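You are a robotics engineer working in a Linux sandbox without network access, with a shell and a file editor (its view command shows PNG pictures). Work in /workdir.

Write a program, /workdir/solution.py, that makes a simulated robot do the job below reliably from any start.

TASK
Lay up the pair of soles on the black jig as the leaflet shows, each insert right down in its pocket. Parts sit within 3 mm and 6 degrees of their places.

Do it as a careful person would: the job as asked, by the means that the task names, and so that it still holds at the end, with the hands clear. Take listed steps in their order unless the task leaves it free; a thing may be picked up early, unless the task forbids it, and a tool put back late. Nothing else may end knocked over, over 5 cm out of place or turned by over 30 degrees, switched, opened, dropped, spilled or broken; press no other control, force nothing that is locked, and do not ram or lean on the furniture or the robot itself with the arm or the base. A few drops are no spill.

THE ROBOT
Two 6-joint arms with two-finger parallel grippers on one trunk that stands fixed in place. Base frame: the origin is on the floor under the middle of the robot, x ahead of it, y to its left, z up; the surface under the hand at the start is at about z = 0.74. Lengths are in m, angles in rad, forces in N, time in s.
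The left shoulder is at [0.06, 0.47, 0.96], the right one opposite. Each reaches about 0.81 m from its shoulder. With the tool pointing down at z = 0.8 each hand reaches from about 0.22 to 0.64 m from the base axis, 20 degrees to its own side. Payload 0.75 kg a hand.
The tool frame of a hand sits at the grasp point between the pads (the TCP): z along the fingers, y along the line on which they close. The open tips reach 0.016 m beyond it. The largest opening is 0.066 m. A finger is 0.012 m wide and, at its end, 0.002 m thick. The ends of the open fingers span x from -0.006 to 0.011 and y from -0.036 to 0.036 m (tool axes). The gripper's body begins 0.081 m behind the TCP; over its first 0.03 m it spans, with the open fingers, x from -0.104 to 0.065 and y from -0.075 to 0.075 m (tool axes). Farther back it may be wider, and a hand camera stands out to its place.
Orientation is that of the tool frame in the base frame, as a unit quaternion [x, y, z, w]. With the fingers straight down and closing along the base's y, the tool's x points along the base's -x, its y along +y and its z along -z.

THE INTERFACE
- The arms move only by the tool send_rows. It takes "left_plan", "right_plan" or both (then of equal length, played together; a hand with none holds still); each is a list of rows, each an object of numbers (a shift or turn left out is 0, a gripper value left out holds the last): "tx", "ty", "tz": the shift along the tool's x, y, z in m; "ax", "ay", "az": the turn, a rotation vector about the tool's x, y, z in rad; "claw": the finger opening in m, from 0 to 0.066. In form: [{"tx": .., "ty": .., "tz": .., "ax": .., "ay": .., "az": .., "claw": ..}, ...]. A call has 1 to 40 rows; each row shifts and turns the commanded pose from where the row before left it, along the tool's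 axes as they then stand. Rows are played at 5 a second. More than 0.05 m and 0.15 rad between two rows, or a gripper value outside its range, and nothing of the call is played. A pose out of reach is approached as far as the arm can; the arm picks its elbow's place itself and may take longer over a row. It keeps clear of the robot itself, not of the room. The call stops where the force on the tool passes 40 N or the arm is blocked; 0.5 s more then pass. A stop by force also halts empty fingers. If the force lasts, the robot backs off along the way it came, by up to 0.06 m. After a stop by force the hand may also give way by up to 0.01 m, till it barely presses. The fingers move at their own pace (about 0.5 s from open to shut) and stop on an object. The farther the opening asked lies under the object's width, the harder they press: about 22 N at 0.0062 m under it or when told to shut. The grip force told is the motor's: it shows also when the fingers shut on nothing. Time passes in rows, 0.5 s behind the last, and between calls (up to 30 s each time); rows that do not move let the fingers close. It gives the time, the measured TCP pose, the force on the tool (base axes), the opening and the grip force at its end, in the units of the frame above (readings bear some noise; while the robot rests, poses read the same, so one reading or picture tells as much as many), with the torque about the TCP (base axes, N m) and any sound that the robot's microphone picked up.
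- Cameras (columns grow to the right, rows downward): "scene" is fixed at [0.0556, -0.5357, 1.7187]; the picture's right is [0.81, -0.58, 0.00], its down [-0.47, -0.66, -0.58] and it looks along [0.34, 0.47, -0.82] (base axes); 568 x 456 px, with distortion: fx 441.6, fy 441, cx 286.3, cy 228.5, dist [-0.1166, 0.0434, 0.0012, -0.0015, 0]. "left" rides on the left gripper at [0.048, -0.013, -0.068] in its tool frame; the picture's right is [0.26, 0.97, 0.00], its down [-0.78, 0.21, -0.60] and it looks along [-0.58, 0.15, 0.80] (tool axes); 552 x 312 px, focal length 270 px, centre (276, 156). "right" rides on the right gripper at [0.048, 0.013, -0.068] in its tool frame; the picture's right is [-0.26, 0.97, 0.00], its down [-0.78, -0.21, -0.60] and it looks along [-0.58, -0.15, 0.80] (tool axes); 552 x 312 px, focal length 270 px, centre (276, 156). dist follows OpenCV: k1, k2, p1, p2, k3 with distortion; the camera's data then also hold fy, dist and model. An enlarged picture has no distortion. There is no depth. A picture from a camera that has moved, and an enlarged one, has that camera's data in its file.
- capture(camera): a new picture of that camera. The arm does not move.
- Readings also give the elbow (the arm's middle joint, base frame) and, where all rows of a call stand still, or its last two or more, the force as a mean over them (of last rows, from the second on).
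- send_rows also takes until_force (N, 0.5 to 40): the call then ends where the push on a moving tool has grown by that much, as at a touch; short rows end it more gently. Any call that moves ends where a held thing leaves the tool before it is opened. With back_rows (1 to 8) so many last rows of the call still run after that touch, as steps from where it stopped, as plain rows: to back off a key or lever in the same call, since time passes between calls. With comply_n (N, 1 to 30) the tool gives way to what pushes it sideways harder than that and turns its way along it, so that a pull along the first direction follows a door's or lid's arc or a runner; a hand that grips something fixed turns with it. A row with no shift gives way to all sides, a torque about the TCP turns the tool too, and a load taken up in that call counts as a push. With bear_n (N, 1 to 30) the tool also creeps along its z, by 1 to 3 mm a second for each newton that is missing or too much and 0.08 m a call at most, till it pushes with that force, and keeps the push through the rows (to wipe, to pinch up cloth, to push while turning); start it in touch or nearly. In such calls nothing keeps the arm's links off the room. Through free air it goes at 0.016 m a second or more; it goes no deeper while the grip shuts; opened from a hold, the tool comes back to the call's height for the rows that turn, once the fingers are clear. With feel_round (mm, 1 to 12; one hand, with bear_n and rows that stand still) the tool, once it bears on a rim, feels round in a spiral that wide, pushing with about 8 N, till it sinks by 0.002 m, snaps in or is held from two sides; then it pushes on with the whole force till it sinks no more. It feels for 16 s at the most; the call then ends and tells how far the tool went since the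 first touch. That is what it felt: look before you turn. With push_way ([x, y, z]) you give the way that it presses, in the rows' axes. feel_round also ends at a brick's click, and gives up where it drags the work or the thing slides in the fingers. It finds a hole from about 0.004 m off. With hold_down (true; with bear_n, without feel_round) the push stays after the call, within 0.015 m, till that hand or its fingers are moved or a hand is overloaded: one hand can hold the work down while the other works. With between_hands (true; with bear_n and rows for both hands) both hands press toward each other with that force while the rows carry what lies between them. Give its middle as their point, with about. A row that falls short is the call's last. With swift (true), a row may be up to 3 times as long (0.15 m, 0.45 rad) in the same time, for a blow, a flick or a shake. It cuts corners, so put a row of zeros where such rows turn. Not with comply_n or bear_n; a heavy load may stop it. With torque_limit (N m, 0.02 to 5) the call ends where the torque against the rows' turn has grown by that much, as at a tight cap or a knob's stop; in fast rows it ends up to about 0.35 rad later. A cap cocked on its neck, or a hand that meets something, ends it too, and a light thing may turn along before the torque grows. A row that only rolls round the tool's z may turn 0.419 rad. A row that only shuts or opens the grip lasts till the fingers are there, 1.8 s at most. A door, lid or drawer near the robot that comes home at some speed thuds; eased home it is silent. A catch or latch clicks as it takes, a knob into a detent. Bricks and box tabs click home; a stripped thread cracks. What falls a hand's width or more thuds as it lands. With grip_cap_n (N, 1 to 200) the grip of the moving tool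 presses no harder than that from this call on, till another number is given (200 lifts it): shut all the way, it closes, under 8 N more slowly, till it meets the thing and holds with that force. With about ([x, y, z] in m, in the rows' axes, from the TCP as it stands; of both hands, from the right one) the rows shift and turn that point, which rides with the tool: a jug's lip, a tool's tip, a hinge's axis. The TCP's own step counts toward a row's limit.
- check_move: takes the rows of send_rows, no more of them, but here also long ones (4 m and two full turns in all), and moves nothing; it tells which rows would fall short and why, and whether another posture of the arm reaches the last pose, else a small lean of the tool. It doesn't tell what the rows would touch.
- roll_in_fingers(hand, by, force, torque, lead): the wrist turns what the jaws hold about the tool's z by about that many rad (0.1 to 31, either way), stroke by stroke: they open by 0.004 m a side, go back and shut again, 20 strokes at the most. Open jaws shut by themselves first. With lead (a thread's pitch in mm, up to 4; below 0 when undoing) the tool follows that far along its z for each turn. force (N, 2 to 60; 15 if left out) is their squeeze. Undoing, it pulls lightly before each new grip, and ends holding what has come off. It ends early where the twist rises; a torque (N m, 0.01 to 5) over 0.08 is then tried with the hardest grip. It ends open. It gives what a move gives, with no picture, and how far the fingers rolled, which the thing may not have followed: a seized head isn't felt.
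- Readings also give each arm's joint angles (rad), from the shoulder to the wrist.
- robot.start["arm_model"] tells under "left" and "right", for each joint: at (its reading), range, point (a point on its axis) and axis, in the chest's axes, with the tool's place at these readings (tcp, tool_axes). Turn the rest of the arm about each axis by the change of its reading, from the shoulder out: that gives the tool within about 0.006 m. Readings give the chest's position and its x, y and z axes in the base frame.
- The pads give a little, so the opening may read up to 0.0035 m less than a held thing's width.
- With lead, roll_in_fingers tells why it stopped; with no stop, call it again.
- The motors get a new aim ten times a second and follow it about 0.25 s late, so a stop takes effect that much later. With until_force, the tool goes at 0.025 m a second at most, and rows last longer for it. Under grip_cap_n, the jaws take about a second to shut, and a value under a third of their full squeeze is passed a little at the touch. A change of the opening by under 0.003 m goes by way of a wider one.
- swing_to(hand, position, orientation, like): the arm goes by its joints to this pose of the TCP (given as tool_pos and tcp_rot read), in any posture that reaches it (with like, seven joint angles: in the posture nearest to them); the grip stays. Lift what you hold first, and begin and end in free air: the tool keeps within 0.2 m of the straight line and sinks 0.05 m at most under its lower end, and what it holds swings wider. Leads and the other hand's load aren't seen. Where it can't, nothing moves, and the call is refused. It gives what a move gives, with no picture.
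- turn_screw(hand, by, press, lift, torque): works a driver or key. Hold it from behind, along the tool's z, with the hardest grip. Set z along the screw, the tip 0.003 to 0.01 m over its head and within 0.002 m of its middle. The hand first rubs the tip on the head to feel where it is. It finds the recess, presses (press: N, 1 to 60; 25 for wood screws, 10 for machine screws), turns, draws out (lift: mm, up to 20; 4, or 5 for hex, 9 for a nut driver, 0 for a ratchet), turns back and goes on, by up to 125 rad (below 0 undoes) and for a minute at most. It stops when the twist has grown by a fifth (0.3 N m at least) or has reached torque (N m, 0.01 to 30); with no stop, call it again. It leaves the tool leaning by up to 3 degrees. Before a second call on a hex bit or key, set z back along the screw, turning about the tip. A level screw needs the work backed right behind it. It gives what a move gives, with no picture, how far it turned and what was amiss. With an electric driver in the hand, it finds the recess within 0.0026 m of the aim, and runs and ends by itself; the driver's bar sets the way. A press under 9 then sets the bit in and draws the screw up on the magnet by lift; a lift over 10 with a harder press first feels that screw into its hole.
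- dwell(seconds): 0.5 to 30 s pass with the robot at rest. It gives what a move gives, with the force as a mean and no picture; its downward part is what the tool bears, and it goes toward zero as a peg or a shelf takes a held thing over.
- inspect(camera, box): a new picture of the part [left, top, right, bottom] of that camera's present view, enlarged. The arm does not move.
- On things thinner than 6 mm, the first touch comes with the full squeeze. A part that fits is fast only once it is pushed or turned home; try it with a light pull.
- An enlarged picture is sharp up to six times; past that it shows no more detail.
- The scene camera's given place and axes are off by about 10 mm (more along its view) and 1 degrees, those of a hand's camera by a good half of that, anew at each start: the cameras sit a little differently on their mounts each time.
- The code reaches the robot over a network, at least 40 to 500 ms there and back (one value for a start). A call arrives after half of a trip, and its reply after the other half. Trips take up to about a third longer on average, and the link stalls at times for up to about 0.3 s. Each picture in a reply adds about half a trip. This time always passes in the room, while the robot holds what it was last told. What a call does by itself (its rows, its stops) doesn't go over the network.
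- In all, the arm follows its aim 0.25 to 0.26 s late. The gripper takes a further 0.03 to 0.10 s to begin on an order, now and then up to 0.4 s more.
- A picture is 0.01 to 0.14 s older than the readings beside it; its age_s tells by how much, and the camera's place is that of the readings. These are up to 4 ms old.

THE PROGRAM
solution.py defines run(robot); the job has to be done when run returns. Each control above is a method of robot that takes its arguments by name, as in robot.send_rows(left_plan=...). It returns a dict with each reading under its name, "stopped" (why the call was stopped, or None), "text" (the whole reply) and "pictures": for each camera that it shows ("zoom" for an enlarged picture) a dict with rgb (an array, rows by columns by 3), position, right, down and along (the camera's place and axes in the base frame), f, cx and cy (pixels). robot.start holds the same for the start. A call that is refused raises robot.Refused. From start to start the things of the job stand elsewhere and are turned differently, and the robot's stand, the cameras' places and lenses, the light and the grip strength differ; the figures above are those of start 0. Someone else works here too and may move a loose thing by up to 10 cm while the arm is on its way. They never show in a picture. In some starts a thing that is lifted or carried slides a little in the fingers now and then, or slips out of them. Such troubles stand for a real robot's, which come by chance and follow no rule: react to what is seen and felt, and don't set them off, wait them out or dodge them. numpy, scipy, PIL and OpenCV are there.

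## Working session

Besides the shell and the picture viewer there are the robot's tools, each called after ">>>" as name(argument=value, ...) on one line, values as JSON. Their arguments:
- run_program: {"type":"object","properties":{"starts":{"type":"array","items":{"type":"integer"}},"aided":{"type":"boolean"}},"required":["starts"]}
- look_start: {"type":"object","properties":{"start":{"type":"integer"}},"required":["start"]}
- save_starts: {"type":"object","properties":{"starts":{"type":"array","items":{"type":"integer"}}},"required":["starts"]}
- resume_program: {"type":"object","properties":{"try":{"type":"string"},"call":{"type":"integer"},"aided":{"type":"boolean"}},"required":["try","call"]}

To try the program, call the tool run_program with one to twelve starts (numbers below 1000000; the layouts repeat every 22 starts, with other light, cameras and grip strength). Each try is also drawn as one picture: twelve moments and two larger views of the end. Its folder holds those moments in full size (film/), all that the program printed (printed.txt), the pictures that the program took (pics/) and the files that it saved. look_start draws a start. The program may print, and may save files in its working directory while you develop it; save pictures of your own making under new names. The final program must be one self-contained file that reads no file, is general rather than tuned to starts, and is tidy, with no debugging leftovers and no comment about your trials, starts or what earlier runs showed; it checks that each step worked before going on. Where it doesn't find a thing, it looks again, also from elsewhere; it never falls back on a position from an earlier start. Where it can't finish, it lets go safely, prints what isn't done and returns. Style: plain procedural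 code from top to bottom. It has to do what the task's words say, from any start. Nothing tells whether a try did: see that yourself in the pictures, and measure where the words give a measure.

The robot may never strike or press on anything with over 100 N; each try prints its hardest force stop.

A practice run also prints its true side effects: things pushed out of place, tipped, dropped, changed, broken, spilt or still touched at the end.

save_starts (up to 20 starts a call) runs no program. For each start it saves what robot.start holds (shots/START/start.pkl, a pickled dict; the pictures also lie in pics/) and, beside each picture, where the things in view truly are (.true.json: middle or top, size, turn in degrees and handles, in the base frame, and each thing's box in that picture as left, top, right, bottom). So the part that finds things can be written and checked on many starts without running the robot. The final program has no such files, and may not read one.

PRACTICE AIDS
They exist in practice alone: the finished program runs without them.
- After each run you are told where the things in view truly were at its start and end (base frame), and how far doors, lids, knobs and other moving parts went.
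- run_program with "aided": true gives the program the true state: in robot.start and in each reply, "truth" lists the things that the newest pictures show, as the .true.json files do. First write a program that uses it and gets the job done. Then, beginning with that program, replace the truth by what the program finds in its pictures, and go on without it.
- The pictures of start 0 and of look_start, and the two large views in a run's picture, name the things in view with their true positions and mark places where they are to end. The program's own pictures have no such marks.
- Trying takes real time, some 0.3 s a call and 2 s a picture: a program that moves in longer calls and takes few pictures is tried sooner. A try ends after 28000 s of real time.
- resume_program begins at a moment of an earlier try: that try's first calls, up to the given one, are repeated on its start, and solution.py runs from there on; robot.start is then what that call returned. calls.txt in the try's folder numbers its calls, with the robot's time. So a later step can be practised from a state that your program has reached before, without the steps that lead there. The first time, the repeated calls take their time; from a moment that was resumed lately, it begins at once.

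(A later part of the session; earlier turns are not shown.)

```bash
cd /workdir && ls && cat mk.sh && wc -l src/* && cat src/a_shapes.py src/b_arm.py
```

```text
__pycache__
cal2.py
cal4.py
dev
jigfit.py
kin.py
mk.sh
mont.py
off.py
old
pics
runs
shape.py
shots
solution.py
src
src_v1
src_v2
src_v3
start0
t.py
t10.py
t11.py
t12.py
t13.py
t14.py
t15.py
t16.py
t17.py
t18.py
t19.py
t2.py
t20.py
t21.py
t22.py
t23.py
t24.py
t25.py
t3.py
t4.py
t5.py
t6.py
t7.py
t8.py
t9.py
tmp
vis0.py
#!/bin/bash
cd /workdir/src; cat $(ls [a-c]_*.py) dev_log.py $(ls [d-h]_*.py | grep -v dev_) "$@" > ../solution.py; python -m py_compile ../solution.py && wc -l ../solution.py
  208 src/a_shapes.py
  153 src/b_arm.py
  176 src/c_vision.py
  120 src/d_calib.py
   54 src/dev_log.py
  192 src/e_world.py
  264 src/f_plan.py
  407 src/g_handle.py
  121 src/h_run.py
   40 src/x1.py
   40 src/x2.py
   59 src/x3.py
   50 src/x4.py
    1 src/x5.py
   58 src/x6.py
   31 src/x7.py
    7 src/x8.py
    9 src/x9.py
 1990 total
"""Lay up a pair of soles on the jig: outsoles, midsoles, cushions, shanks, pads.

The hand cameras find the jig and the parts by their edges. The jig's printed outlines
calibrate the arms. Poses are 4 x 4 matrices; lengths are in m, angles in rad.
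"""
import itertools

import cv2
import numpy as np
from scipy import interpolate, ndimage, optimize
from scipy.spatial.transform import Rotation

MM = 0.001
TABLE = 0.74
OPEN = 0.066
HANDS = ("left", "right")


# ---------------------------------------------------------------- poses

def pose(position=(0, 0, 0), turn=(0, 0, 0)):
    matrix = np.eye(4)
    matrix[:3, :3] = Rotation.from_rotvec(turn).as_matrix()
    matrix[:3, 3] = position
    return matrix


def spin(axis, angle):
    """Poses that turn about the x, y or z axis (0, 1, 2), for one angle or many."""
    matrix = np.tile(np.eye(4), np.shape(angle) + (1, 1))
    i, j = (axis + 1) % 3, (axis + 2) % 3
    matrix[..., i, i] = matrix[..., j, j] = np.cos(angle)
    matrix[..., j, i] = np.sin(angle)
    matrix[..., i, j] = -np.sin(angle)
    return matrix


def inverse(matrix):
    return np.linalg.inv(matrix)


def apply(matrix, points):
    return points @ np.swapaxes(matrix[..., :3, :3], -1, -2) + matrix[..., None, :3, 3]


def between(first, second):
    """Shift and turn that lead from one pose to another, in the axes of the first."""
    step = inverse(first) @ second
    turn = Rotation.from_matrix(step[..., :3, :3]).as_rotvec()
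    return np.concatenate([step[..., :3, 3], turn], axis=-1)


def raised(matrix, height):
    return pose((0, 0, height)) @ matrix


def yaw_of(matrix):
    return np.arctan2(matrix[1, 0], matrix[0, 0])


def flat(matrix, height):
    """The same place and heading, lying level at this height."""
    return pose((*matrix[:2, 3], height), (0, 0, yaw_of(matrix)))


def wrapped(angle):
    return (angle + np.pi) % (2 * np.pi) - np.pi


def length(vectors):
    return np.linalg.norm(vectors, axis=-1)


# ---------------------------------------------------------------- the shapes of the things
# Each thing has its origin in the middle of its underside. Soles point along x.

RIGHT_MIDSOLE = MM * np.array([
    (-110.8, -1.8), (-108.9, -12.2), (-103.4, -21.2), (-94.9, -27.6), (-84.8, -30.6),
    (-74.2, -31.1), (-63.5, -31.3), (-52.9, -31.6), (-42.3, -31.9), (-31.7, -32.3),
    (-21.1, -33.0), (-10.5, -34.2), (0.0, -35.4), (10.6, -36.5), (21.2, -37.1), (31.8, -37.7),
    (42.5, -38.0), (53.1, -37.5), (63.4, -35.2), (73.4, -31.5), (83.0, -26.9), (91.9, -21.2),
    (100.0, -14.2), (106.4, -5.8), (109.9, 4.2), (107.4, 14.4), (100.1, 22.1), (91.0, 27.5),
    (81.1, 31.3), (70.8, 34.0), (60.3, 35.7), (49.7, 36.4), (39.2, 35.7), (29.1, 32.2),
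    (19.3, 28.2), (9.2, 24.9), (-1.0, 21.8), (-11.2, 18.9), (-21.6, 17.0), (-32.3, 16.8),
    (-42.8, 18.4), (-53.0, 21.1), (-63.3, 23.9), (-73.7, 26.0), (-84.3, 26.3), (-94.6, 23.7),
    (-103.1, 17.5), (-108.8, 8.6)])
RIM_PROFILE = MM * np.array([
    (-115, -70, -50, -30, -10, 20, 50, 80, 100, 115),
    (16.6, 16.3, 15.5, 13.7, 12.3, 11.1, 10.6, 10.9, 12.3, 15.2)])
RIGHT_PINS = MM * np.array([
    (111, -12), (111, 21), (53.5, -47.5), (53.5, 45),
    (-88, -40.5), (-88, 34.5), (-115.5, -22.5), (-115.5, 17)])
JIG_SIZE = MM * np.array((269.6, 249.8, 12))
NEST_SPACING, PIN_HEIGHT, OUTSOLE_FLOOR = 120 * MM, 10 * MM, 3.9 * MM
FEET = {"right": 1, "left": -1}
# Length, width, corner radius and height of each insert; its pocket's middle and floor.
INSERTS = {"cushion": MM * np.array((34, 34, 17, 12)),
           "shank": MM * np.array((60, 16, 6.3, 6)),
           "pad": MM * np.array((36, 46, 12.3, 9))}
POCKETS = {"cushion": MM * np.array((-80.2, -2.4, 11)),
           "shank": MM * np.array((-18.5, -8.1, 13.5)),
           "pad": MM * np.array((50.1, -0.9, 7.5))}
# Weights on red, green and blue that come out higher on a thing than next to it.
BRIGHT, DARK = (0.3, 0.2, 0.5), (-0.4, -0.4, -0.2)
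BLUE, GREEN, ORANGE = (-0.5, 0, 0.5), (-0.5, 0.7, -0.2), (0.5, 0, -0.5)


def normals(outline):
    along = np.roll(outline, -1, axis=0) - np.roll(outline, 1, axis=0)
    return along[:, ::-1] * (1, -1) / length(along)[:, None]


def sole_outline(foot, margin):
    """The outline of a midsole, counterclockwise and grown by a margin."""
    points = np.vstack([RIGHT_MIDSOLE, RIGHT_MIDSOLE[:1]]) * (1, FEET[foot])
    curve = interpolate.CubicSpline(np.linspace(0, 1, len(points)), points, bc_type="periodic")
    outline = curve(np.arange(120) / 120)[::FEET[foot]]
    return outline + margin * normals(outline)


def rounded_outline(long, wide, radius, margin=0, count=48):
    angle = np.linspace(0, 2 * np.pi, 400) + 1e-6
    way = np.c_[np.cos(angle), np.sin(angle)]
    points = np.sign(way) * (long / 2 - radius, wide / 2 - radius) + (radius + margin) * way
    run = np.r_[0, np.cumsum(length(np.diff(points, axis=0)))]
    return interpolate.interp1d(run, points, axis=0)(np.arange(count) * run[-1] / count)


def midsole_top(x):
    return 17.6 * MM - 0.0481 * x


def rim_top(x):
    return np.interp(x, *RIM_PROFILE)


def ring(outline, top, colour, bottom=None, hole=False, line=False):
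    """Edge points. With a bottom it is a wall's silhouette, with line a printed line."""
    ones = np.ones(len(outline))
    return {"top": np.c_[outline, top * ones],
            "bottom": np.c_[outline, (top if bottom is None else bottom) * ones],
            "along": np.cross((0, 0, -1 if hole else 1), np.c_[normals(outline), 0 * ones]),
            "colour": np.outer(ones, colour), "line": line * ones > 0}


def shape(outline, height, rings, turns=1, blur=1.2):
    """A thing that looks the same in so many headings, with edges true to so many pixels."""
    edges = {key: np.concatenate([each[key] for each in rings]) for key in rings[0]}
    return dict(edges, outline=outline, height=height * np.ones(len(outline)), turns=turns,
                blur=blur)


def outsole_shape(foot):
    outer, inner = sole_outline(foot, 3.6 * MM), sole_outline(foot, 0.45 * MM)
    top = rim_top(outer[:, 0])
    return shape(outer, top + 1.5 * MM, [ring(outer, top + 0.4 * MM, BLUE),
                                         ring(inner, top - 0.4 * MM, BLUE, hole=True)])


def pocket_rim(kind, foot, colour, hole):
    rim = rounded_outline(*INSERTS[kind][:3], margin=0.47 * MM)
    rim = rim + POCKETS[kind][:2] * (1, FEET[foot])
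    return ring(rim, midsole_top(rim[:, 0]), colour, hole=hole)


def midsole_shape(foot, pockets=tuple(POCKETS)):
    outline = sole_outline(foot, 0)
    top = midsole_top(outline[:, 0])
    rims = [pocket_rim(kind, foot, BRIGHT, hole=True) for kind in pockets]
    return shape(outline, top, [ring(outline, top - 0.8 * MM, BRIGHT)] + rims)


def insert_shape(kind, colour, bevel=False):
    """An insert by the outer edge of the bevel round its top, or by the inner one."""
    *size, height = INSERTS[kind]
    margin, below = (-1 * MM, 0) if bevel else (-0.2 * MM, 1 * MM)
    edge = ring(rounded_outline(*size, margin=margin), height - below, colour)
    return shape(rounded_outline(*size), height, [edge], 24 if kind == "cushion" else 2, blur=1.8)


def jig_shape():
    board = rounded_outline(*JIG_SIZE[:2], 4 * MM, count=80) - (0.4 * MM, 0)
    rings = [ring(sole_outline(foot, 2.4 * MM) - (0, side * NEST_SPACING / 2), JIG_SIZE[2],
                  BRIGHT, line=True) for foot, side in FEET.items()]
    rings.append(ring(board, JIG_SIZE[2] - 1.7 * MM, DARK, bottom=1.7 * MM))
    return shape(board, JIG_SIZE[2], rings)


def fingertips_shape():
    """Three edges of each open fingertip, in the tool frame."""
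    ends = MM * np.array([((8.82, 3.59, 12.86), (11.98, 9.3, -1.58)),
                          ((1, 0, 15.75), (7, 0, 15.75)),
                          ((-9.51, 2.21, -7.35), (-2.63, 0.33, 12.29))]) + (0, OPEN / 2, 0)
    ends = np.concatenate([ends[:, ::-1], ends * (1, -1, 1)])
    points = np.concatenate([np.linspace(*pair, 8) for pair in ends])
    return {"top": points, "bottom": points, "along": np.repeat(np.diff(ends, axis=1)[:, 0], 8, 0),
            "colour": np.tile(DARK, (48, 1)), "line": np.zeros(48, bool), "blur": 1.2}


SHAPES = {"jig": jig_shape(),
          "left outsole": outsole_shape("left"), "right outsole": outsole_shape("right"),
          "left midsole": midsole_shape("left"), "right midsole": midsole_shape("right"),
          "cushion": insert_shape("cushion", GREEN),
          "shank": insert_shape("shank", DARK),
          "pad": insert_shape("pad", ORANGE)}
SHANK_ON_DARK = insert_shape("shank", BRIGHT, bevel=True)


# ---------------------------------------------------------------- the arms
# Joints: waist, shoulder, elbow, forearm roll, wrist pitch, wrist roll; all are zero with
# the arm stretched out ahead. "joints" are the angles as the robot reads them.

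UPPER_ARM, FOREARM, WRIST = 0.3059, 0.3, 0.1997
LOWEST = np.array((-2.2, -2.6, 0.42, -2.4, 0.22, -3.02))
HIGHEST = np.array((2.2, -0.18, 2.6, 2.4, 2.12, 3.02))
WRIST_TO_TOOL = pose((WRIST, 0, 0)) @ spin(1, np.pi / 2)
# An arm's errors: joint offsets, sag under gravity, joint gains, and shifts and turns of the
# camera on the hand and of the arm against the bench.
OFFSET, SAG, GAIN, MOUNT, STAND = (slice(i, i + 6) for i in range(0, 30, 6))
ERROR_SPREAD = np.repeat((0.04, 0.002, 0.008, 0.006, 0.008, 0.012, 0.012, 1e-4),
                         (6, 6, 6, 3, 3, 3, 2, 1))
BENCH_MIDDLE = pose((0.5, 0, TABLE))

arms = {}
world = {}


def links(hand, joints):
    """The frames of the six joints and of the tool."""
    frame, frames = pose(arms[hand]["shoulder"]), []
    for i, (axis, reach) in enumerate(zip((2, 1, 1, 0, 1, 0), (0, 0, UPPER_ARM, 0, FOREARM, 0))):
        frame = frame @ pose((reach, 0, 0)) @ spin(axis, joints[..., i])
        frames.append(frame)
    return frames + [frame @ WRIST_TO_TOOL]


def joint_angles(hand, tool, least_bend=0):
    """Inverse kinematics. Out of reach, the elbow comes out at its least bend."""
    wrist = tool[..., :3, 3] - WRIST * tool[..., :3, 2] - arms[hand]["shoulder"]
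    waist = np.arctan2(wrist[..., 1], wrist[..., 0])
    cosine = (length(wrist) ** 2 - UPPER_ARM ** 2 - FOREARM ** 2) / (2 * UPPER_ARM * FOREARM)
    elbow = np.arccos(np.clip(cosine, -1, np.cos(least_bend)))
    shoulder = -np.arctan2(wrist[..., 2], length(wrist[..., :2])) - np.arctan2(
        FOREARM * np.sin(elbow), UPPER_ARM + FOREARM * np.cos(elbow))
    rest = spin(1, -shoulder - elbow) @ spin(2, -waist) @ tool @ inverse(WRIST_TO_TOOL)
    return np.stack([waist, shoulder, elbow, np.arctan2(rest[..., 1, 0], -rest[..., 2, 0]),
                     np.arccos(np.clip(rest[..., 0, 0], -1, 1)),
                     np.arctan2(rest[..., 0, 1], rest[..., 0, 2])], axis=-1)


def joint_errors(hand, joints, errors):
    """How far the joints truly stand from their readings."""
    frames = links(hand, joints)
    weights = ((1, 8, (0.21, 0, 0, 1)), (3, 7, (0.19, 0, 0, 1)), (6, 9, (-0.015, 0, -0.1, 1)))
    torque = np.zeros(np.shape(joints))
    for i, axis in enumerate((2, 1, 1, 0, 1, 0)):
        for link, weight, middle in weights:
            if link >= i:
                lever = (frames[link] @ middle - frames[i][..., 3])[..., :3]
                torque[..., i] += np.sum(
                    frames[i][..., :3, axis] * np.cross(lever, (0, 0, -weight)), axis=-1)
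    usual = (-1.6 * arms[hand]["shoulder"][1], -0.7, 0.9, 0, 1.1, 0)
    return errors[OFFSET] + errors[SAG] * torque + errors[GAIN] * (joints - usual)


def stand(errors):
    return BENCH_MIDDLE @ pose(errors[STAND][:3], errors[STAND][3:]) @ inverse(BENCH_MIDDLE)


def hand_pose(hand, joints, errors):
    return stand(errors) @ links(hand, joints + joint_errors(hand, joints, errors))[-1]


def tool_pose(hand, joints=None):
    """Where the tool truly is."""
    arm = arms[hand]
    return hand_pose(hand, arm["joints"] if joints is None else joints, arm["errors"]) @ arm["tips"]


def camera_pose(hand, joints, errors):
    mount = arms[hand]["mount"] @ pose(errors[MOUNT][:3], errors[MOUNT][3:])
    return hand_pose(hand, joints, errors) @ mount


def joints_for(hand, tool, exact=True):
    """The readings at which the tool truly has this pose."""
    errors = arms[hand]["errors"]
    true = joint_angles(hand, inverse(stand(errors)) @ tool @ inverse(arms[hand]["tips"]), 0.25)
    joints = true - errors[OFFSET]
    for _ in range(2 * exact):
        joints = true - joint_errors(hand, joints, errors)
    return wrapped(joints)


def allowed(joints, margin=0):
    return np.all((joints > LOWEST + margin) & (joints < HIGHEST - margin), axis=-1)


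def pointing(heading, lean, camera_ahead):
    """Fingers that point down and lean toward a heading, closing across it."""
    return spin(2, heading) @ spin(1, np.pi - lean) @ spin(2, np.pi * camera_ahead)


def frame_of(axes, position):
    matrix = pose(position)
    matrix[:3, :3] = Rotation.from_matrix(np.transpose(axes)).as_matrix()
    return matrix


def given_camera(shot):
    return frame_of([shot["right"], shot["down"], shot["along"]], shot["position"])


def set_up_arms(robot):
    world["robot"] = robot
    chest = np.round(robot.start["chest position"], 3)
    for hand in HANDS:
        model = robot.start["arm_model"][hand]
        tool = frame_of(model["tool_axes"], chest + model["tcp"])
        arms[hand] = {"shoulder": chest + model["point"][1], "errors": np.zeros(30),
                      "mount": inverse(tool) @ given_camera(robot.start["pictures"][hand]),
                      "width": robot.start[hand + "_width"], "load": None, "tips": np.eye(4)}
        arms[hand]["joints"] = arms[hand]["aim"] = joint_angles(hand, tool)


def send(hand, rows, **options):
    """Play rows and note where the hand has got to. Tells whether they all ran."""
    arm = arms[hand]
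    reply = world["robot"].send_rows(**{hand + "_plan": rows}, **options)
    tool = pose(reply[hand + "_tool_pos"], Rotation.from_quat(reply[hand + "_tcp_rot"]).as_rotvec())
    arm["joints"], arm["width"] = joint_angles(hand, tool), reply[hand + "_width"]
    ran = not reply["stopped"] and "short" not in reply["text"]
    if not ran:
        arm["aim"] = arm["joints"]
    return ran


def move(hand, legs, rest=4, claw=None, **options):
    """Follow legs of (joint waypoints, share of full speed), then rest for some rows."""
    arm = arms[hand]
    aims = [arm["aim"]]
    for waypoints, pace in legs:
        path = np.concatenate([np.linspace(a, b, 12)
                               for a, b in zip([aims[-1], *waypoints], waypoints)])
        tools = links(hand, path)[-1]
        steps = between(tools[:-1], tools[1:])
        rows = np.max([length(steps[:, :3]) / 0.044, length(steps[:, 3:]) / 0.135,
                       np.abs(np.diff(path, axis=0)).max(axis=1) / 0.2], axis=0)
        run = np.r_[0, np.cumsum(rows / pace + 1e-9)]
        stops = np.linspace(0, run[-1], int(np.ceil(run[-1])) + 1)[1:]
        aims.extend(interpolate.interp1d(run, path, axis=0)(stops))
    aims.extend([aims[-1]] * rest)
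    tools = links(hand, np.array(aims))[-1]
    rows = [dict(zip(("tx", "ty", "tz", "ax", "ay", "az"), step.tolist()))
            for step in between(tools[:-1], tools[1:])]
    if claw is not None:
        rows[0]["claw"] = float(claw)
    arm["aim"] = aims[-1]
    return all(send(hand, rows[i:i + 40], **options) for i in range(0, len(rows), 40))
```

```bash
cd /workdir && cat src/c_vision.py src/d_calib.py
```

```text
# ---------------------------------------------------------------- seeing

# Cross sections of a finger: tool z, least and greatest x, inner and outer y from the pad.
FINGER = MM * np.array([(15.5, -1.5, 9, 0, 2), (-42, -15.5, 25, 3.5, 17),
                        (-50, -17, 31.5, 8, 24), (-66, -20, 31.5, 8, 26)])
# How far a thing may be from where it is expected: shifts and turns in its own axes, and how
# much wider it may look.
FIXED = 1e-5
LYING = np.array((0.02, 0.02, 0.001, 0.005, 0.005, 0.3, FIXED))
ANYHOW = np.array((0.03, 0.03, 0.03, 0.15, 0.15, 0.3, FIXED))


def finger_corners(width):
    """Corners by finger and cross section, in the tool frame."""
    return np.array([[[(x, side * (width / 2 + y), z) for x in (x0, x1) for y in (y0, y1)]
                      for z, x0, x1, y0, y1 in FINGER] for side in (-1, 1)])


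def photo(hand):
    arm = arms[hand]
    shot = world["robot"].capture(camera=hand)["pictures"][hand]
    arm["joints"] = joint_angles(hand, given_camera(shot) @ inverse(arm["mount"]))
    return {"hand": hand, "joints": arm["joints"], "width": arm["width"], "rgb": shot["rgb"],
            "focus": shot["f"], "middle": np.array((shot["cx"], shot["cy"])) - 0.5}


def camera_of(picture):
    errors = arms[picture["hand"]]["errors"]
    if picture.get("errors") is not errors:
        picture.update(errors=errors, camera=camera_pose(picture["hand"], picture["joints"], errors))
    return picture["camera"]


def project(picture, points):
    """Pixels of points that are given in the camera's frame."""
    depth = np.maximum(points[..., 2:], 1e-3)
    return points[..., :2] / depth * picture["focus"] + picture["middle"]


def sample(image, pixels):
    pixels = np.clip(pixels, -9, 9999).astype(np.float32)
    return cv2.remap(image.astype(np.float32), pixels, None, cv2.INTER_LINEAR)


def clear_view(picture):
    """Mask of what neither the fingers nor what they hold hide."""
    hidden = np.zeros(picture["rgb"].shape[:2], np.uint8)
    to_camera = inverse(camera_of(picture))
    tool = to_camera @ tool_pose(picture["hand"], picture["joints"])
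    for finger in () if picture["width"] is None else apply(tool, finger_corners(picture["width"])):
        for first, second in zip(finger, finger[1:]):
            corners = np.vstack([first, second])
            points = np.linspace(corners[:, None], corners[None], 12).reshape(-1, 3)
            points = points[points[:, 2] > 4 * MM]
            if len(points):
                cv2.fillConvexPoly(hidden, cv2.convexHull(np.int32(project(picture, points))), 1)
    for thing, place in picture.get("covers", ()):
        for share in (0, 0.5, 1):
            points = np.c_[thing["outline"], share * thing["height"]]
            pixels = project(picture, apply(to_camera @ place, points))
            cv2.fillPoly(hidden, [np.int32(pixels)], 1)
    hidden[[0, -1]] = hidden[:, [0, -1]] = 1
    return 1 - cv2.dilate(hidden, cv2.getStructuringElement(cv2.MORPH_ELLIPSE, (9, 9)))


def match_edges(thing, in_camera, picture, mask, reach):
    """Look for each edge point within some pixels across the edge.

    Returns the points, their pixels as found, the ways across, and which of them are in
    view and which were found."""
    top, bottom = (project(picture, apply(in_camera, thing[key])) for key in ("top", "bottom"))
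    ahead = thing["top"] + 1e-4 * thing["along"]
    across = (project(picture, apply(in_camera, ahead)) - top)[:, ::-1] * (-1, 1)
    across /= length(across)[:, None] + 1e-12
    lower = np.sum((bottom - top) * across, axis=1, keepdims=True) > 0
    points, pixels = np.where(lower, thing["bottom"], thing["top"]), np.where(lower, bottom, top)

    offsets = np.arange(-reach - 4, reach + 4.1, 0.5)
    strip = pixels[:, None] + offsets[:, None] * across[:, None]
    profile = np.einsum("ijk,ik->ij", sample(picture["rgb"], strip), thing["colour"])
    step = -2 * ndimage.gaussian_filter1d(profile, 1.5, order=1)
    crest = -8 * ndimage.gaussian_filter1d(profile, 2.5, order=2)
    free = sample(mask, strip)[:, 7:-7] > 0.5
    strength, offsets = np.where(thing["line"][:, None], crest, step)[:, 7:-7], offsets[7:-7]
    before, here, after = strength[:, :-2], strength[:, 1:-1], strength[:, 2:]
    peaks = (here >= before) & (here > after) & free[:, 1:-1] & (here > 2.5)
    liking = peaks * here * (1 - 0.6 * (offsets[1:-1] / reach) ** 2)
    best = np.arange(len(points)), liking.argmax(axis=1)
    bend = np.minimum(before[best] - 2 * here[best] + after[best], -1e-6)
    shift = offsets[1:-1][best[1]] + 0.25 * np.clip((before[best] - after[best]) / bend, -1, 1)
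    in_view = free[:, len(offsets) // 2] & (apply(in_camera, points)[:, 2] > 0.02)
    return points, pixels + shift[:, None] * across, across, in_view, in_view & peaks[best]


def track(thing, expected, spread, pictures, reaches=(10, 6, 4, 2.5, 2)):
    """Fit a thing's pose to its edges in pictures, and how much wider it looks than it is.

    Returns the pose, the share of its edges in view that fit, how much of the thing was
    in view (1 for all of it in one picture), and the matches of the last picture."""
    place, wider, blur = expected, 0, thing["blur"]
    views = [(each, inverse(camera_of(each)), clear_view(each)) for each in pictures]
    for reach in np.maximum(reaches, np.round(3.3 * blur) / 2):
        found = [match_edges(thing, to_camera @ place, picture, mask, reach)
                 for picture, to_camera, mask in views]
        for _ in range(3):
            slopes = [np.diag(1 / spread)]
            misses, fitting = [np.r_[between(expected, place), wider] / spread], 0
            for (picture, to_camera, _), (points, pixels, across, _, good) in zip(views, found):
                points, pixels, across = points[good], pixels[good], across[good]
                seen = apply(to_camera @ place, points)
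                scale = picture["focus"] / seen[:, 2]
                miss = np.sum((project(picture, seen) - pixels) * across, axis=1) + wider * scale
                way = np.c_[across, -np.sum(across * seen[:, :2], axis=1) / seen[:, 2]]
                way = way * scale[:, None] @ (to_camera @ place)[:3, :3]
                weight = 1 / np.hypot(1, 4 * miss / reach) / blur
                slopes.append(np.c_[way, np.cross(points, way), scale] * weight[:, None])
                misses.append(miss * weight)
                close = np.abs(miss) < blur
                fitting += close.sum()
            step = -np.linalg.lstsq(np.vstack(slopes), np.concatenate(misses), rcond=None)[0]
            place, wider = place @ pose(step[:3], step[3:6]), wider + step[6]
    in_view = sum(each[3].sum() for each in found)
    return {"pose": place, "fit": fitting / max(in_view, 1), "seen": in_view / len(thing["top"]), "wider": wider,
            "matches": (points[close], pixels[close], across[close])}


def top_view(picture, box, height, cell):
    """The picture laid on a level plane (rows along x), and where it shows that plane."""
    x, y = np.meshgrid(np.arange(box[0], box[1], cell), np.arange(box[2], box[3], cell),
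                       indexing="ij")
    points = apply(inverse(camera_of(picture)), np.dstack([x, y, np.full_like(x, height)]))
    pixels = project(picture, points)
    steep = length(points) < 1.9 * (camera_of(picture)[2, 3] - height)
    return sample(picture["rgb"], pixels), steep & (sample(clear_view(picture), pixels) > 0.9)


def candidates(thing, pictures, box, base, cell, count):
    """The likeliest level poses of a thing in a box (x from, x to, y from, y to)."""
    colours, which = np.unique(np.c_[thing["colour"], thing["line"]], axis=0, return_inverse=True)
    which, angles = which.ravel(), np.arange(16) * np.pi / 8
    margin = int(length(thing["top"][:, :2]).max() / cell) + 2
    wide = np.add(box, margin * cell * np.array((-1, 1, -1, 1)))
    votes, voters = 0, 0
    for picture in pictures:
        image, valid = top_view(picture, wide, base + thing["top"][:, 2].mean(), cell / 2)
        image, valid = cv2.pyrDown(image), cv2.erode(np.uint8(valid), np.ones((5, 5)))[::2, ::2]
        layers = []
        for *colour, line in colours:
            value = image @ np.float32(colour)
            down, right = np.gradient(value)
            crest = cv2.morphologyEx(value, cv2.MORPH_TOPHAT, np.ones((3, 3)))
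            for angle in angles:
                step = -down * np.cos(angle) - right * np.sin(angle)
                sharp = np.maximum(step, 0) ** 3 / (down ** 2 + right ** 2 + 1e-3)
                vote = cv2.dilate(np.float32(crest if line else sharp), np.ones((2, 2)))
                layers.append(vote / (vote + 6) * valid)
        votes, voters = votes + np.array(layers), voters + np.float32(valid)
    votes = np.where(voters > 0, votes / np.maximum(voters, 1), np.float32(0.2))

    rows, columns = np.subtract(voters.shape, 2 * margin)
    best, best_yaw = np.zeros((rows, columns), np.float32), np.zeros((rows, columns))
    picked = np.arange(0, len(which), max(1, len(which) // 48))
    for yaw in np.arange(0, 2 * np.pi / thing["turns"], max(2 / margin, 0.07)):
        points = np.int32(np.round(apply(spin(2, yaw), thing["top"][picked]) / cell)) + margin
        out = apply(spin(2, yaw - np.pi / 2), thing["along"][picked])
        layer = 16 * which[picked] + np.int32(
            np.round(np.arctan2(out[:, 1], out[:, 0]) * 8 / np.pi)) % 16
        score = sum(votes[k, i:i + rows, j:j + columns] for k, (i, j, _) in zip(layer, points))
        best, best_yaw = np.maximum(best, score), np.where(score > best, yaw, best_yaw)
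    peaks = np.argwhere(best == ndimage.maximum_filter(best, 7))
    peaks = peaks[np.argsort(-best[tuple(peaks.T)])[:count]]
    return [(best[i, j] / len(picked),
             pose((box[0] + i * cell, box[2] + j * cell, base), (0, 0, best_yaw[i, j])))
            for i, j in peaks]


# ---------------------------------------------------------------- calibrating on the jig

BENCH = (0.18, 0.8, -0.7, 0.64)


def fit_calibration(sightings):
    """Fit both arms' errors and the jig's pose to the jig's edges as they were seen."""
    def unpack(values):
        jig = pose((*values[60:62], TABLE), (0, 0, values[62]))
        return dict(zip(HANDS, values[:60].reshape(2, 30))), jig

    def misses(values):
        errors, jig = unpack(values)
        result = [values[:60] / np.tile(ERROR_SPREAD, 2)]
        for hand in HANDS:
            mine = [each for each in sightings if each[0]["hand"] == hand]
            joints = np.reshape([picture["joints"] for picture, _ in mine], (-1, 6))
            views = inverse(camera_pose(hand, joints, errors[hand])) @ jig
            for view, (picture, (points, pixels, across)) in zip(views, mine):
                miss = np.sum((project(picture, apply(view, points)) - pixels) * across, axis=1)
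                result.append(miss * np.sqrt(40 / len(miss)) / 0.5)
        return np.concatenate(result)

    start = np.r_[arms["left"]["errors"], arms["right"]["errors"],
                  world["jig"][:2, 3], yaw_of(world["jig"])]
    fit = optimize.least_squares(misses, start, method="lm", x_scale=0.01, ftol=1e-4)
    errors, world["jig"] = unpack(fit.x)
    for hand in HANDS:
        arms[hand]["errors"] = errors[hand]
    return 0.5 * np.sqrt(np.sum(fit.fun[60:] ** 2) / (40 * len(sightings)))


def sight_jig(picture, search):
    """The jig's edges in one picture, or None."""
    jig = SHAPES["jig"]
    guesses = [world["jig"]] if "jig" in world else []
    if search:
        guesses += [guess for _, guess in candidates(jig, [picture], BENCH, TABLE, 0.004, 2)]
    fits = [track(jig, guess @ spin(2, turn * np.pi), ANYHOW, [picture], (20, 14, 10, 6, 4, 2))
            for guess in guesses for turn in range(1 + search)]
    best = max(fits, key=lambda fit: fit["fit"] * (fit["seen"] > 0.3))
    return best if best["fit"] > 0.7 and best["seen"] > 0.3 else None


def sight_fingertips(hand, pictures):
    """Measure where the open fingertips lie before the camera."""
    ground = np.percentile([picture["rgb"] for picture in pictures], 75, axis=0)
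    picture = dict(pictures[0], rgb=60 * np.log(ground + 60), width=None)
    expected = tool_pose(hand, picture["joints"])
    fit = track(fingertips_shape(), expected, np.repeat((0.003, 0.003, FIXED), (3, 3, 1)),
                [picture], (14, 10, 6, 4, 2))
    note("fingertips", hand, fit["fit"], between(expected, fit["pose"]) * 1000)
    if fit["fit"] > 0.7:
        arms[hand]["tips"] = arms[hand]["tips"] @ inverse(expected) @ fit["pose"]


def viewpoint(hand, target, distance, turn):
    """The tool poses from which the upper half of the picture shows a target."""
    sight = distance * np.array([(0, -0.2, 0.98)])
    tool = np.array(turn)
    tool[..., :3, 3] = target - apply(turn @ arms[hand]["mount"], sight)[..., 0, :]
    return tool


def jig_viewpoints(hand, count):
    """Postures that look at the jig and differ from one another as much as possible."""
    turns = np.array([pointing(heading, lean, ahead) for heading in np.arange(12) * np.pi / 6
                      for lean in (0.1, 0.35, 0.6) for ahead in (0, 1)])
    tools = np.concatenate([viewpoint(hand, apply(world["jig"], np.array([(x, y, 0)]))[0], far, turns)
                            for x in (-0.03, 0.03) for y in (-0.03, 0.03) for far in (0.17, 0.27)])
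    joints = joints_for(hand, tools)
    downward = (tools @ arms[hand]["mount"])[:, 2, 2] < -0.72
    joints = joints[allowed(joints, 0.12) & downward & (tools[:, 2, 3] > TABLE + 0.085)]
    chosen = [arms[hand]["joints"]]
    for _ in range(count):
        apart = length((joints[:, None] - chosen) * (4, 3, 2, 2, 2, 0.7)).min(axis=1)
        chosen.append(joints[apart.argmax()])
    return sorted(chosen[1:], key=lambda each: each[5] * np.sign(-chosen[0][5]))


def park(hand):
    spot = arms[hand]["shoulder"] * (1, 0.8, 1) + (0.28, 0, 0.03)
    return travel(hand, pose(spot) @ pointing(0, 0.2, 1), claw=OPEN)


def survey(hand, shift=0.0):
    """Pictures of this hand's half of the bench from above."""
    side, pictures = np.sign(arms[hand]["shoulder"][1]), []
    for x, y, heading, lean in ((0.5, 0.45, 1.75, 0.45), (0.33, 0.36, 0.15, 0.4),
                                (0.48, 0.35, 0.15, 0.4), (0.63, 0.35, 0.15, 0.5),
                                (0.64, 0.15, -0.1, 0.6), (0.48, 0.13, 0, 0.4), (0.34, 0.06, 0, 0.4)):
        target = (x + shift, side * (y - shift) - 0.03, TABLE)
        if travel(hand, viewpoint(hand, target, 0.33, pointing(side * heading, lean, 1)), OPEN):
            pictures.append(photo(hand))
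    return pictures


def calibrate(hand, overview, sightings):
    """Look at the jig from many postures and fit the arm's errors. Returns the pictures."""
    close_ups = []
    for picture in overview[:-3:-1] + overview[2:3]:
        fit = sight_jig(picture, not any(each["hand"] == hand for each, _ in sightings))
        if fit:
            world.setdefault("jig", flat(fit["pose"], TABLE))
            sightings.append((picture, fit["matches"]))
            fit_calibration(sightings)
    if "jig" not in world:
        return close_ups
    for joints in jig_viewpoints(hand, 9):
        travel(hand, tool_pose(hand, joints))
        picture = photo(hand)
        fit = sight_jig(picture, False) or sight_jig(picture, True)
        if fit:
            close_ups.append(picture)
            sightings.append((picture, fit["matches"]))
            rms = fit_calibration(sightings)
    note("calibrated", hand, len(close_ups), rms)
    return close_ups
```

```bash
cd /workdir && cat src/e_world.py src/dev_log.py off.py
```

```text
# ---------------------------------------------------------------- where the parts are

CELL = 2 * MM
JIG_TOP = TABLE + JIG_SIZE[2]
# The robot's platform ends at FRONT and is so high; tall things stand behind BACK.
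FRONT, PLATFORM, BACK = 0.2, 0.835, 0.68
WORK_AREA = (0.23, 0.74, -0.58, 0.52)
# An insert's colour as a share of the table's, and how far its brightness and hue may stray.
INSERT_SHADES = {"cushion": ((0.35, 0.97, 0.56), 0.4, 0.45),
                 "shank": ((0.53, 0.57, 0.66), 0.19, 0.14),
                 "pad": ((1.15, 0.7, 0.33), 0.3, 0.35)}


def looks_of(name):
    return [SHAPES[name]] + [SHANK_ON_DARK] * (name == "shank")


def tilt_of(matrix):
    return np.arccos(np.clip(matrix[..., 2, 2], -1, 1))


def leeway(name, shift, height, tilt, turn):
    """How far a part's pose may be from the expected one. Only so much of it can be seen."""
    if name not in INSERTS:
        return np.array((shift, shift, height, tilt / 2, tilt, turn, FIXED))
    return np.array((shift, shift, height, FIXED, tilt if name == "shank" else FIXED,
                     FIXED if name == "cushion" else turn, 0.5 * MM))


def locate(name, expected, spread, pictures, reaches=(14, 10, 6, 4, 2.5, 2)):
    """The best fit of a part near an expected pose."""
    fits = [track(thing, expected, spread, pictures, reaches) for thing in looks_of(name)]
    return max(fits, key=lambda fit: fit["fit"])


def note_table_colour(hand, pictures):
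    pixels = np.vstack([image[valid] for image, valid in
                        (top_view(picture, BENCH, TABLE, 2 * CELL) for picture in pictures)])
    brightness = pixels.mean(axis=1)
    arms[hand]["table"] = np.median(pixels[brightness > 0.7 * np.percentile(brightness, 80)], axis=0)


def shades(pictures, box, height):
    """The pictures merged on a level plane, as logarithms of colour over the table's colour."""
    layers = []
    for picture in pictures:
        image, valid = top_view(picture, box, height, CELL)
        shade = np.log((image + 1) / arms[picture["hand"]]["table"])
        layers.append(np.where(valid[..., None], np.float32(shade), np.float32(9)))
    layers = np.sort(layers, axis=0)
    count = np.sum(layers < 9, axis=0, keepdims=True)
    middle = [np.take_along_axis(layers, np.maximum(count - k, 0) // 2, axis=0)[0] for k in (0, 1)]
    return np.mean(middle, axis=0), count[0, ..., 0] > 0


def insert_candidates(name, pictures, box, base):
    """(Score, pose) of the patches that have an insert's colour and outline."""
    colour, brightness_spread, hue_spread = INSERT_SHADES[name]
    long, wide, radius, height = INSERTS[name]
    shade, seen = shades(pictures, box, base + height)
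    off = shade - np.log(colour)
    like = np.exp(-0.5 * (off.mean(axis=2) / brightness_spread) ** 2
                  - 0.5 * (np.ptp(off, axis=2) / hue_spread) ** 2)
    like[~seen] = 0.5
    yaws, scores = np.arange(0, 2 * np.pi / SHAPES[name]["turns"], np.pi / 20), []
    grid = CELL * np.moveaxis(np.mgrid[-22:23, -22:23], 0, -1)
    for yaw in yaws:
        local = grid @ spin(2, yaw)[:2, :2]
        beyond = np.abs(local) - (long / 2 - radius, wide / 2 - radius)
        out = length(np.maximum(beyond, 0)) - radius
        around = (out > 2 * MM) & (out < 7 * MM)
        ends = around & (beyond[..., 0] > beyond[..., 1])
        inside, *outside = (cv2.filter2D(like, -1, mask / mask.sum()) for mask in (
            out < -2 * MM, around, ends & (local[..., 0] > 0), ends & (local[..., 0] < 0)))
        scores.append(inside - 0.5 * (outside[0] + np.max(outside, axis=0)))
    best, best_yaw = np.max(scores, axis=0), yaws[np.argmax(scores, axis=0)]
    return [(best[i, j], pose((box[0] + i * CELL, box[2] + j * CELL, base), (0, 0, best_yaw[i, j])))
            for i, j in np.argwhere((best == ndimage.maximum_filter(best, 19)) & (best > 0.15))]


def shows(picture, place):
    pixel = project(picture, apply(inverse(camera_of(picture)), place[None, None, :3, 3]))
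    return sample(clear_view(picture), pixel).item() > 0.5


def search(name, pictures, box, base):
    """(Score, pose) of whatever looks like such a part lying at this height in a box."""
    if name in INSERTS:
        guesses = sorted(insert_candidates(name, pictures, box, base), key=lambda each: -each[0])
        spread = leeway(name, 0.005, 0.002, 0.2, 0.2)
    else:
        guesses, spread = candidates(SHAPES[name], pictures, box, base, 2 * CELL, 3), LYING
    found = []
    for score, guess in guesses[:6]:
        fits = [locate(name, guess, spread, [picture], (6, 4, 3, 2))
                for picture in pictures if name not in INSERTS or shows(picture, guess)]
        shares = [fit["fit"] * min(1, fit["seen"] / 0.5) for fit in fits]
        if name not in INSERTS:
            found.append((score * max(shares), fits[np.argmax(shares)]["pose"]))
        elif shares:
            found.append((score * np.median(shares), guess))
    return found


def jig_box():
    x, y = world["jig"][:2, 3]
    return x - 0.17, x + 0.17, y - 0.16, y + 0.16


def on_jig(place, margin=0):
    return np.all(np.abs(between(world["jig"], place)[:2]) < JIG_SIZE[:2] / 2 + margin)


def cells(points):
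    index = np.int32((points[..., :2] - BENCH[::2]) / CELL)
    return tuple(np.moveaxis(np.clip(index, 0, np.subtract(world["ground"].shape, 1)), -1, 0))


def filling(thing):
    """Points all over the top of a thing."""
    rim = np.c_[thing["outline"], thing["height"]]
    rim = interpolate.interp1d(range(len(rim) + 1), np.vstack([rim, rim[:1]]), axis=0)(
        np.arange(0, len(rim), 1 / 8))
    count = int(np.abs(rim[:, 1]).max() / MM)
    return np.linspace(rim * (1, 0, 1), rim, count).reshape(-1, 3)


def lying_parts():
    return [part for part in world["parts"] if part["pose"] is not None]


def map_ground(pictures):
    """Note how high the bench is without the parts, taking what isn't bare table as raised."""
    shade, seen = shades(pictures, BENCH, TABLE)
    world["ground"] = ground = np.full(seen.shape, TABLE + 0.011)
    parts = np.zeros(seen.shape, bool)
    for part in lying_parts():
        parts[cells(apply(part["pose"], filling(SHAPES[part["name"]])))] = True
    bare = seen & (np.ptp(shade, axis=2) < 0.13) & (shade.mean(axis=2) > -0.35)
    bare = ndimage.binary_opening(bare, np.ones((5, 5))) | ndimage.binary_dilation(parts, None, 6)
    bare = ndimage.binary_closing(bare, np.ones((5, 5)))
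    x = BENCH[0] + CELL * np.indices(seen.shape)[0]
    ground[bare] = TABLE
    ground[~bare & seen & (x > BACK)] = TABLE + 0.2
    ground[x < FRONT] = PLATFORM
    ground[cells(apply(world["jig"], filling(SHAPES["jig"])))] = JIG_TOP
    pin = rounded_outline(0, 0, 0, margin=5 * MM)
    for side in FEET.values():
        for middle in (RIGHT_PINS - (0, NEST_SPACING / 2)) * (1, side):
            points = np.c_[middle + np.vstack([pin, pin / 2, pin / 9]), np.zeros(3 * len(pin))]
            ground[cells(apply(world["jig"], points))] = JIG_TOP + PIN_HEIGHT


def relief(without):
    """The heights of the bench with all the parts but one."""
    heights = world["ground"].copy()
    for part in lying_parts():
        if part is not without:
            points = apply(part["pose"], filling(SHAPES[part["name"]]))
            np.maximum.at(heights, cells(points), points[:, 2])
    return heights


def covers_point(part, point, margin=0):
    """Whether a point lies over or under a part."""
    local = apply(inverse(part["pose"]), np.array([point]))[0, :2] / MM
    outline = np.float32(SHAPES[part["name"]]["outline"] / MM)
    return cv2.pointPolygonTest(outline, tuple(local), True) > -margin / MM


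def soles_under(part, point):
    return [other for other in lying_parts() if other is not part
            and other["name"] not in INSERTS and covers_point(other, point)]


def likeliest(part, pictures, box, least=0.3):
    """The best place for a part that these pictures show, other parts and false finds apart."""
    name, ranked = part["name"], [(least, None)]
    found = [each for each in search(name, pictures, box, TABLE) if not on_jig(each[1])]
    for level in (JIG_TOP, JIG_TOP + 0.02)[:1 + bool(world["laid"])]:
        found += [each for each in search(name, pictures, jig_box(), level) if on_jig(each[1])]
    for score, place in found:
        point = place[:3, 3]
        if not any(other is not part and other["name"] == name and covers_point(other, point, 4 * MM)
                   for other in lying_parts()):
            doubts = sum(length(point[:2] - ghost[:2]) < 0.012 for ghost in part["ghosts"])
            ranked.append((score * 0.6 ** (doubts + bool(soles_under(part, point))), place))
    score, place = max(ranked, key=lambda each: each[0])
    note("likeliest", name, sorted([round(float(r[0]), 2) for r in ranked])[::-1][:4], place is not None and place[:3, 3])
    return place


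import pickle as _pickle, time as _time
np.set_printoptions(precision=4, suppress=True, linewidth=200)
LOG = []
TRUTH = {}
_notes = open("notes.txt", "w")
def note(*a):
    print(round(world.get("time", 0), 1), *a, file=_notes, flush=True)
class Spy:
    def __init__(self, robot):
        self.robot, self.start, self.Refused, self.n = robot, robot.start, robot.Refused, 0
    def __getattr__(self, name):
        def call(**kw):
            r = getattr(self.robot, name)(**kw)
            self.n += 1
            if "time_s" in r: world["time"] = r["time_s"]; world["reply"] = r
            if "truth" in r: world["truth"] = r["truth"]
            if r.get("stopped") or "short" in r["text"]: note("CALL", self.n, name, r["stopped"], r["text"][:200].replace("\n", " "))
            return r
        return call
_photo = photo
def photo(hand):
    p = _photo(hand)
    p.update(n=world["robot"].n, tag=world.get("tag"), truth=world.get("truth"), load=arms[hand]["load"] and dict(arms[hand]["load"]), parts=[dict(q) for q in world.get("parts", [])])
    LOG.append(p)
    return p
def dump(name="log.pkl"):
    _pickle.dump((LOG, arms, {k: v for k, v in world.items() if k != "robot"}), open(name, "wb"))


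def checkpoint(label):
    note("CHECKPOINT", world["robot"].n, label)
    _pickle.dump((arms, {k: v for k, v in world.items() if k != "robot"}), open(f"state{world['robot'].n}.pkl", "wb"))
def restore(robot, path):
    a, w = _pickle.load(open(path, "rb")); arms.update(a); world.update(w); world["robot"] = robot
    robot.n = int(path.split("state")[-1][:-4])
def truth_of(part):
    names = {"cushion": "heel cushion", "shank": "arch shank", "pad": "forefoot pad"}
    name = names.get(part["name"]) or part["name"].replace(" ", "-foot ")
    T = [t for t in world.get("truth") or [] if t["name"] == name]
    if not T: return None
    t = min(T, key=lambda t: length(np.subtract(t["centre"][:2], part["pose"][:2, 3])))
    return {k: t.get(k) for k in ("centre", "yaw", "tilt", "foot_top_z")}


SPOIL = {}
def spoil(name, foot, seat):
    d = SPOIL.get((name.split()[-1], foot))
    return seat if d is None else pose(np.r_[d[:2], 0] * MM) @ seat @ spin(2, d[2])
def spoiled(name, foot):
    d = SPOIL.pop((name.split()[-1], foot), None)
    if d is not None: note("  SPOILED", d)
    return d is not None


import pickle,glob,sys,os
import numpy as np
np.set_printoptions(precision=4, suppress=True, linewidth=200)
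for _f in sorted(glob.glob('/workdir/src/[a-h]_*.py')):
    if 'dev' not in _f: exec(compile(open(_f).read(),_f,'exec'))
from mont import mont
def note(*a): print(*a)
def wr(n,im): cv2.imwrite('/workdir/tmp/'+n+'.png',np.clip(im,0,255).astype(np.uint8)[...,::-1] if im.ndim==3 else im)
def load(run,name=None):
    name=name or ('log2.pkl' if os.path.exists(f'/workdir/runs/{run}/log2.pkl') else 'log.pkl');L,a,w=pickle.load(open(f'/workdir/runs/{run}/{name}','rb'));arms.clear();arms.update(a);[(v.update(tips=np.eye(4)) if "tips" not in v else 0) for v in arms.values()];world.clear();world.update(w);return L
def draw(p,things=(),s=1,text=None):
    im=cv2.resize(p['rgb'],None,fx=s,fy=s,interpolation=cv2.INTER_CUBIC)
    for (th,T),col in zip(things,itertools.cycle([(255,0,0),(255,0,255),(255,255,0),(0,255,255)])):
        ic=inverse(camera_of(p))@T;pts,_,_,v,g=match_edges(th,ic,p,clear_view(p),2)
        for u in (project(p,apply(ic,pts))[v]+.5)*s-.5: cv2.circle(im,tuple(np.round(u*16).astype(int)),14,col,-1,cv2.LINE_AA,4)
    cv2.putText(im,text or f"{p.get('n')} {p.get('tag')}",(3,18),0,.6,(255,0,0),2)
    return im
```

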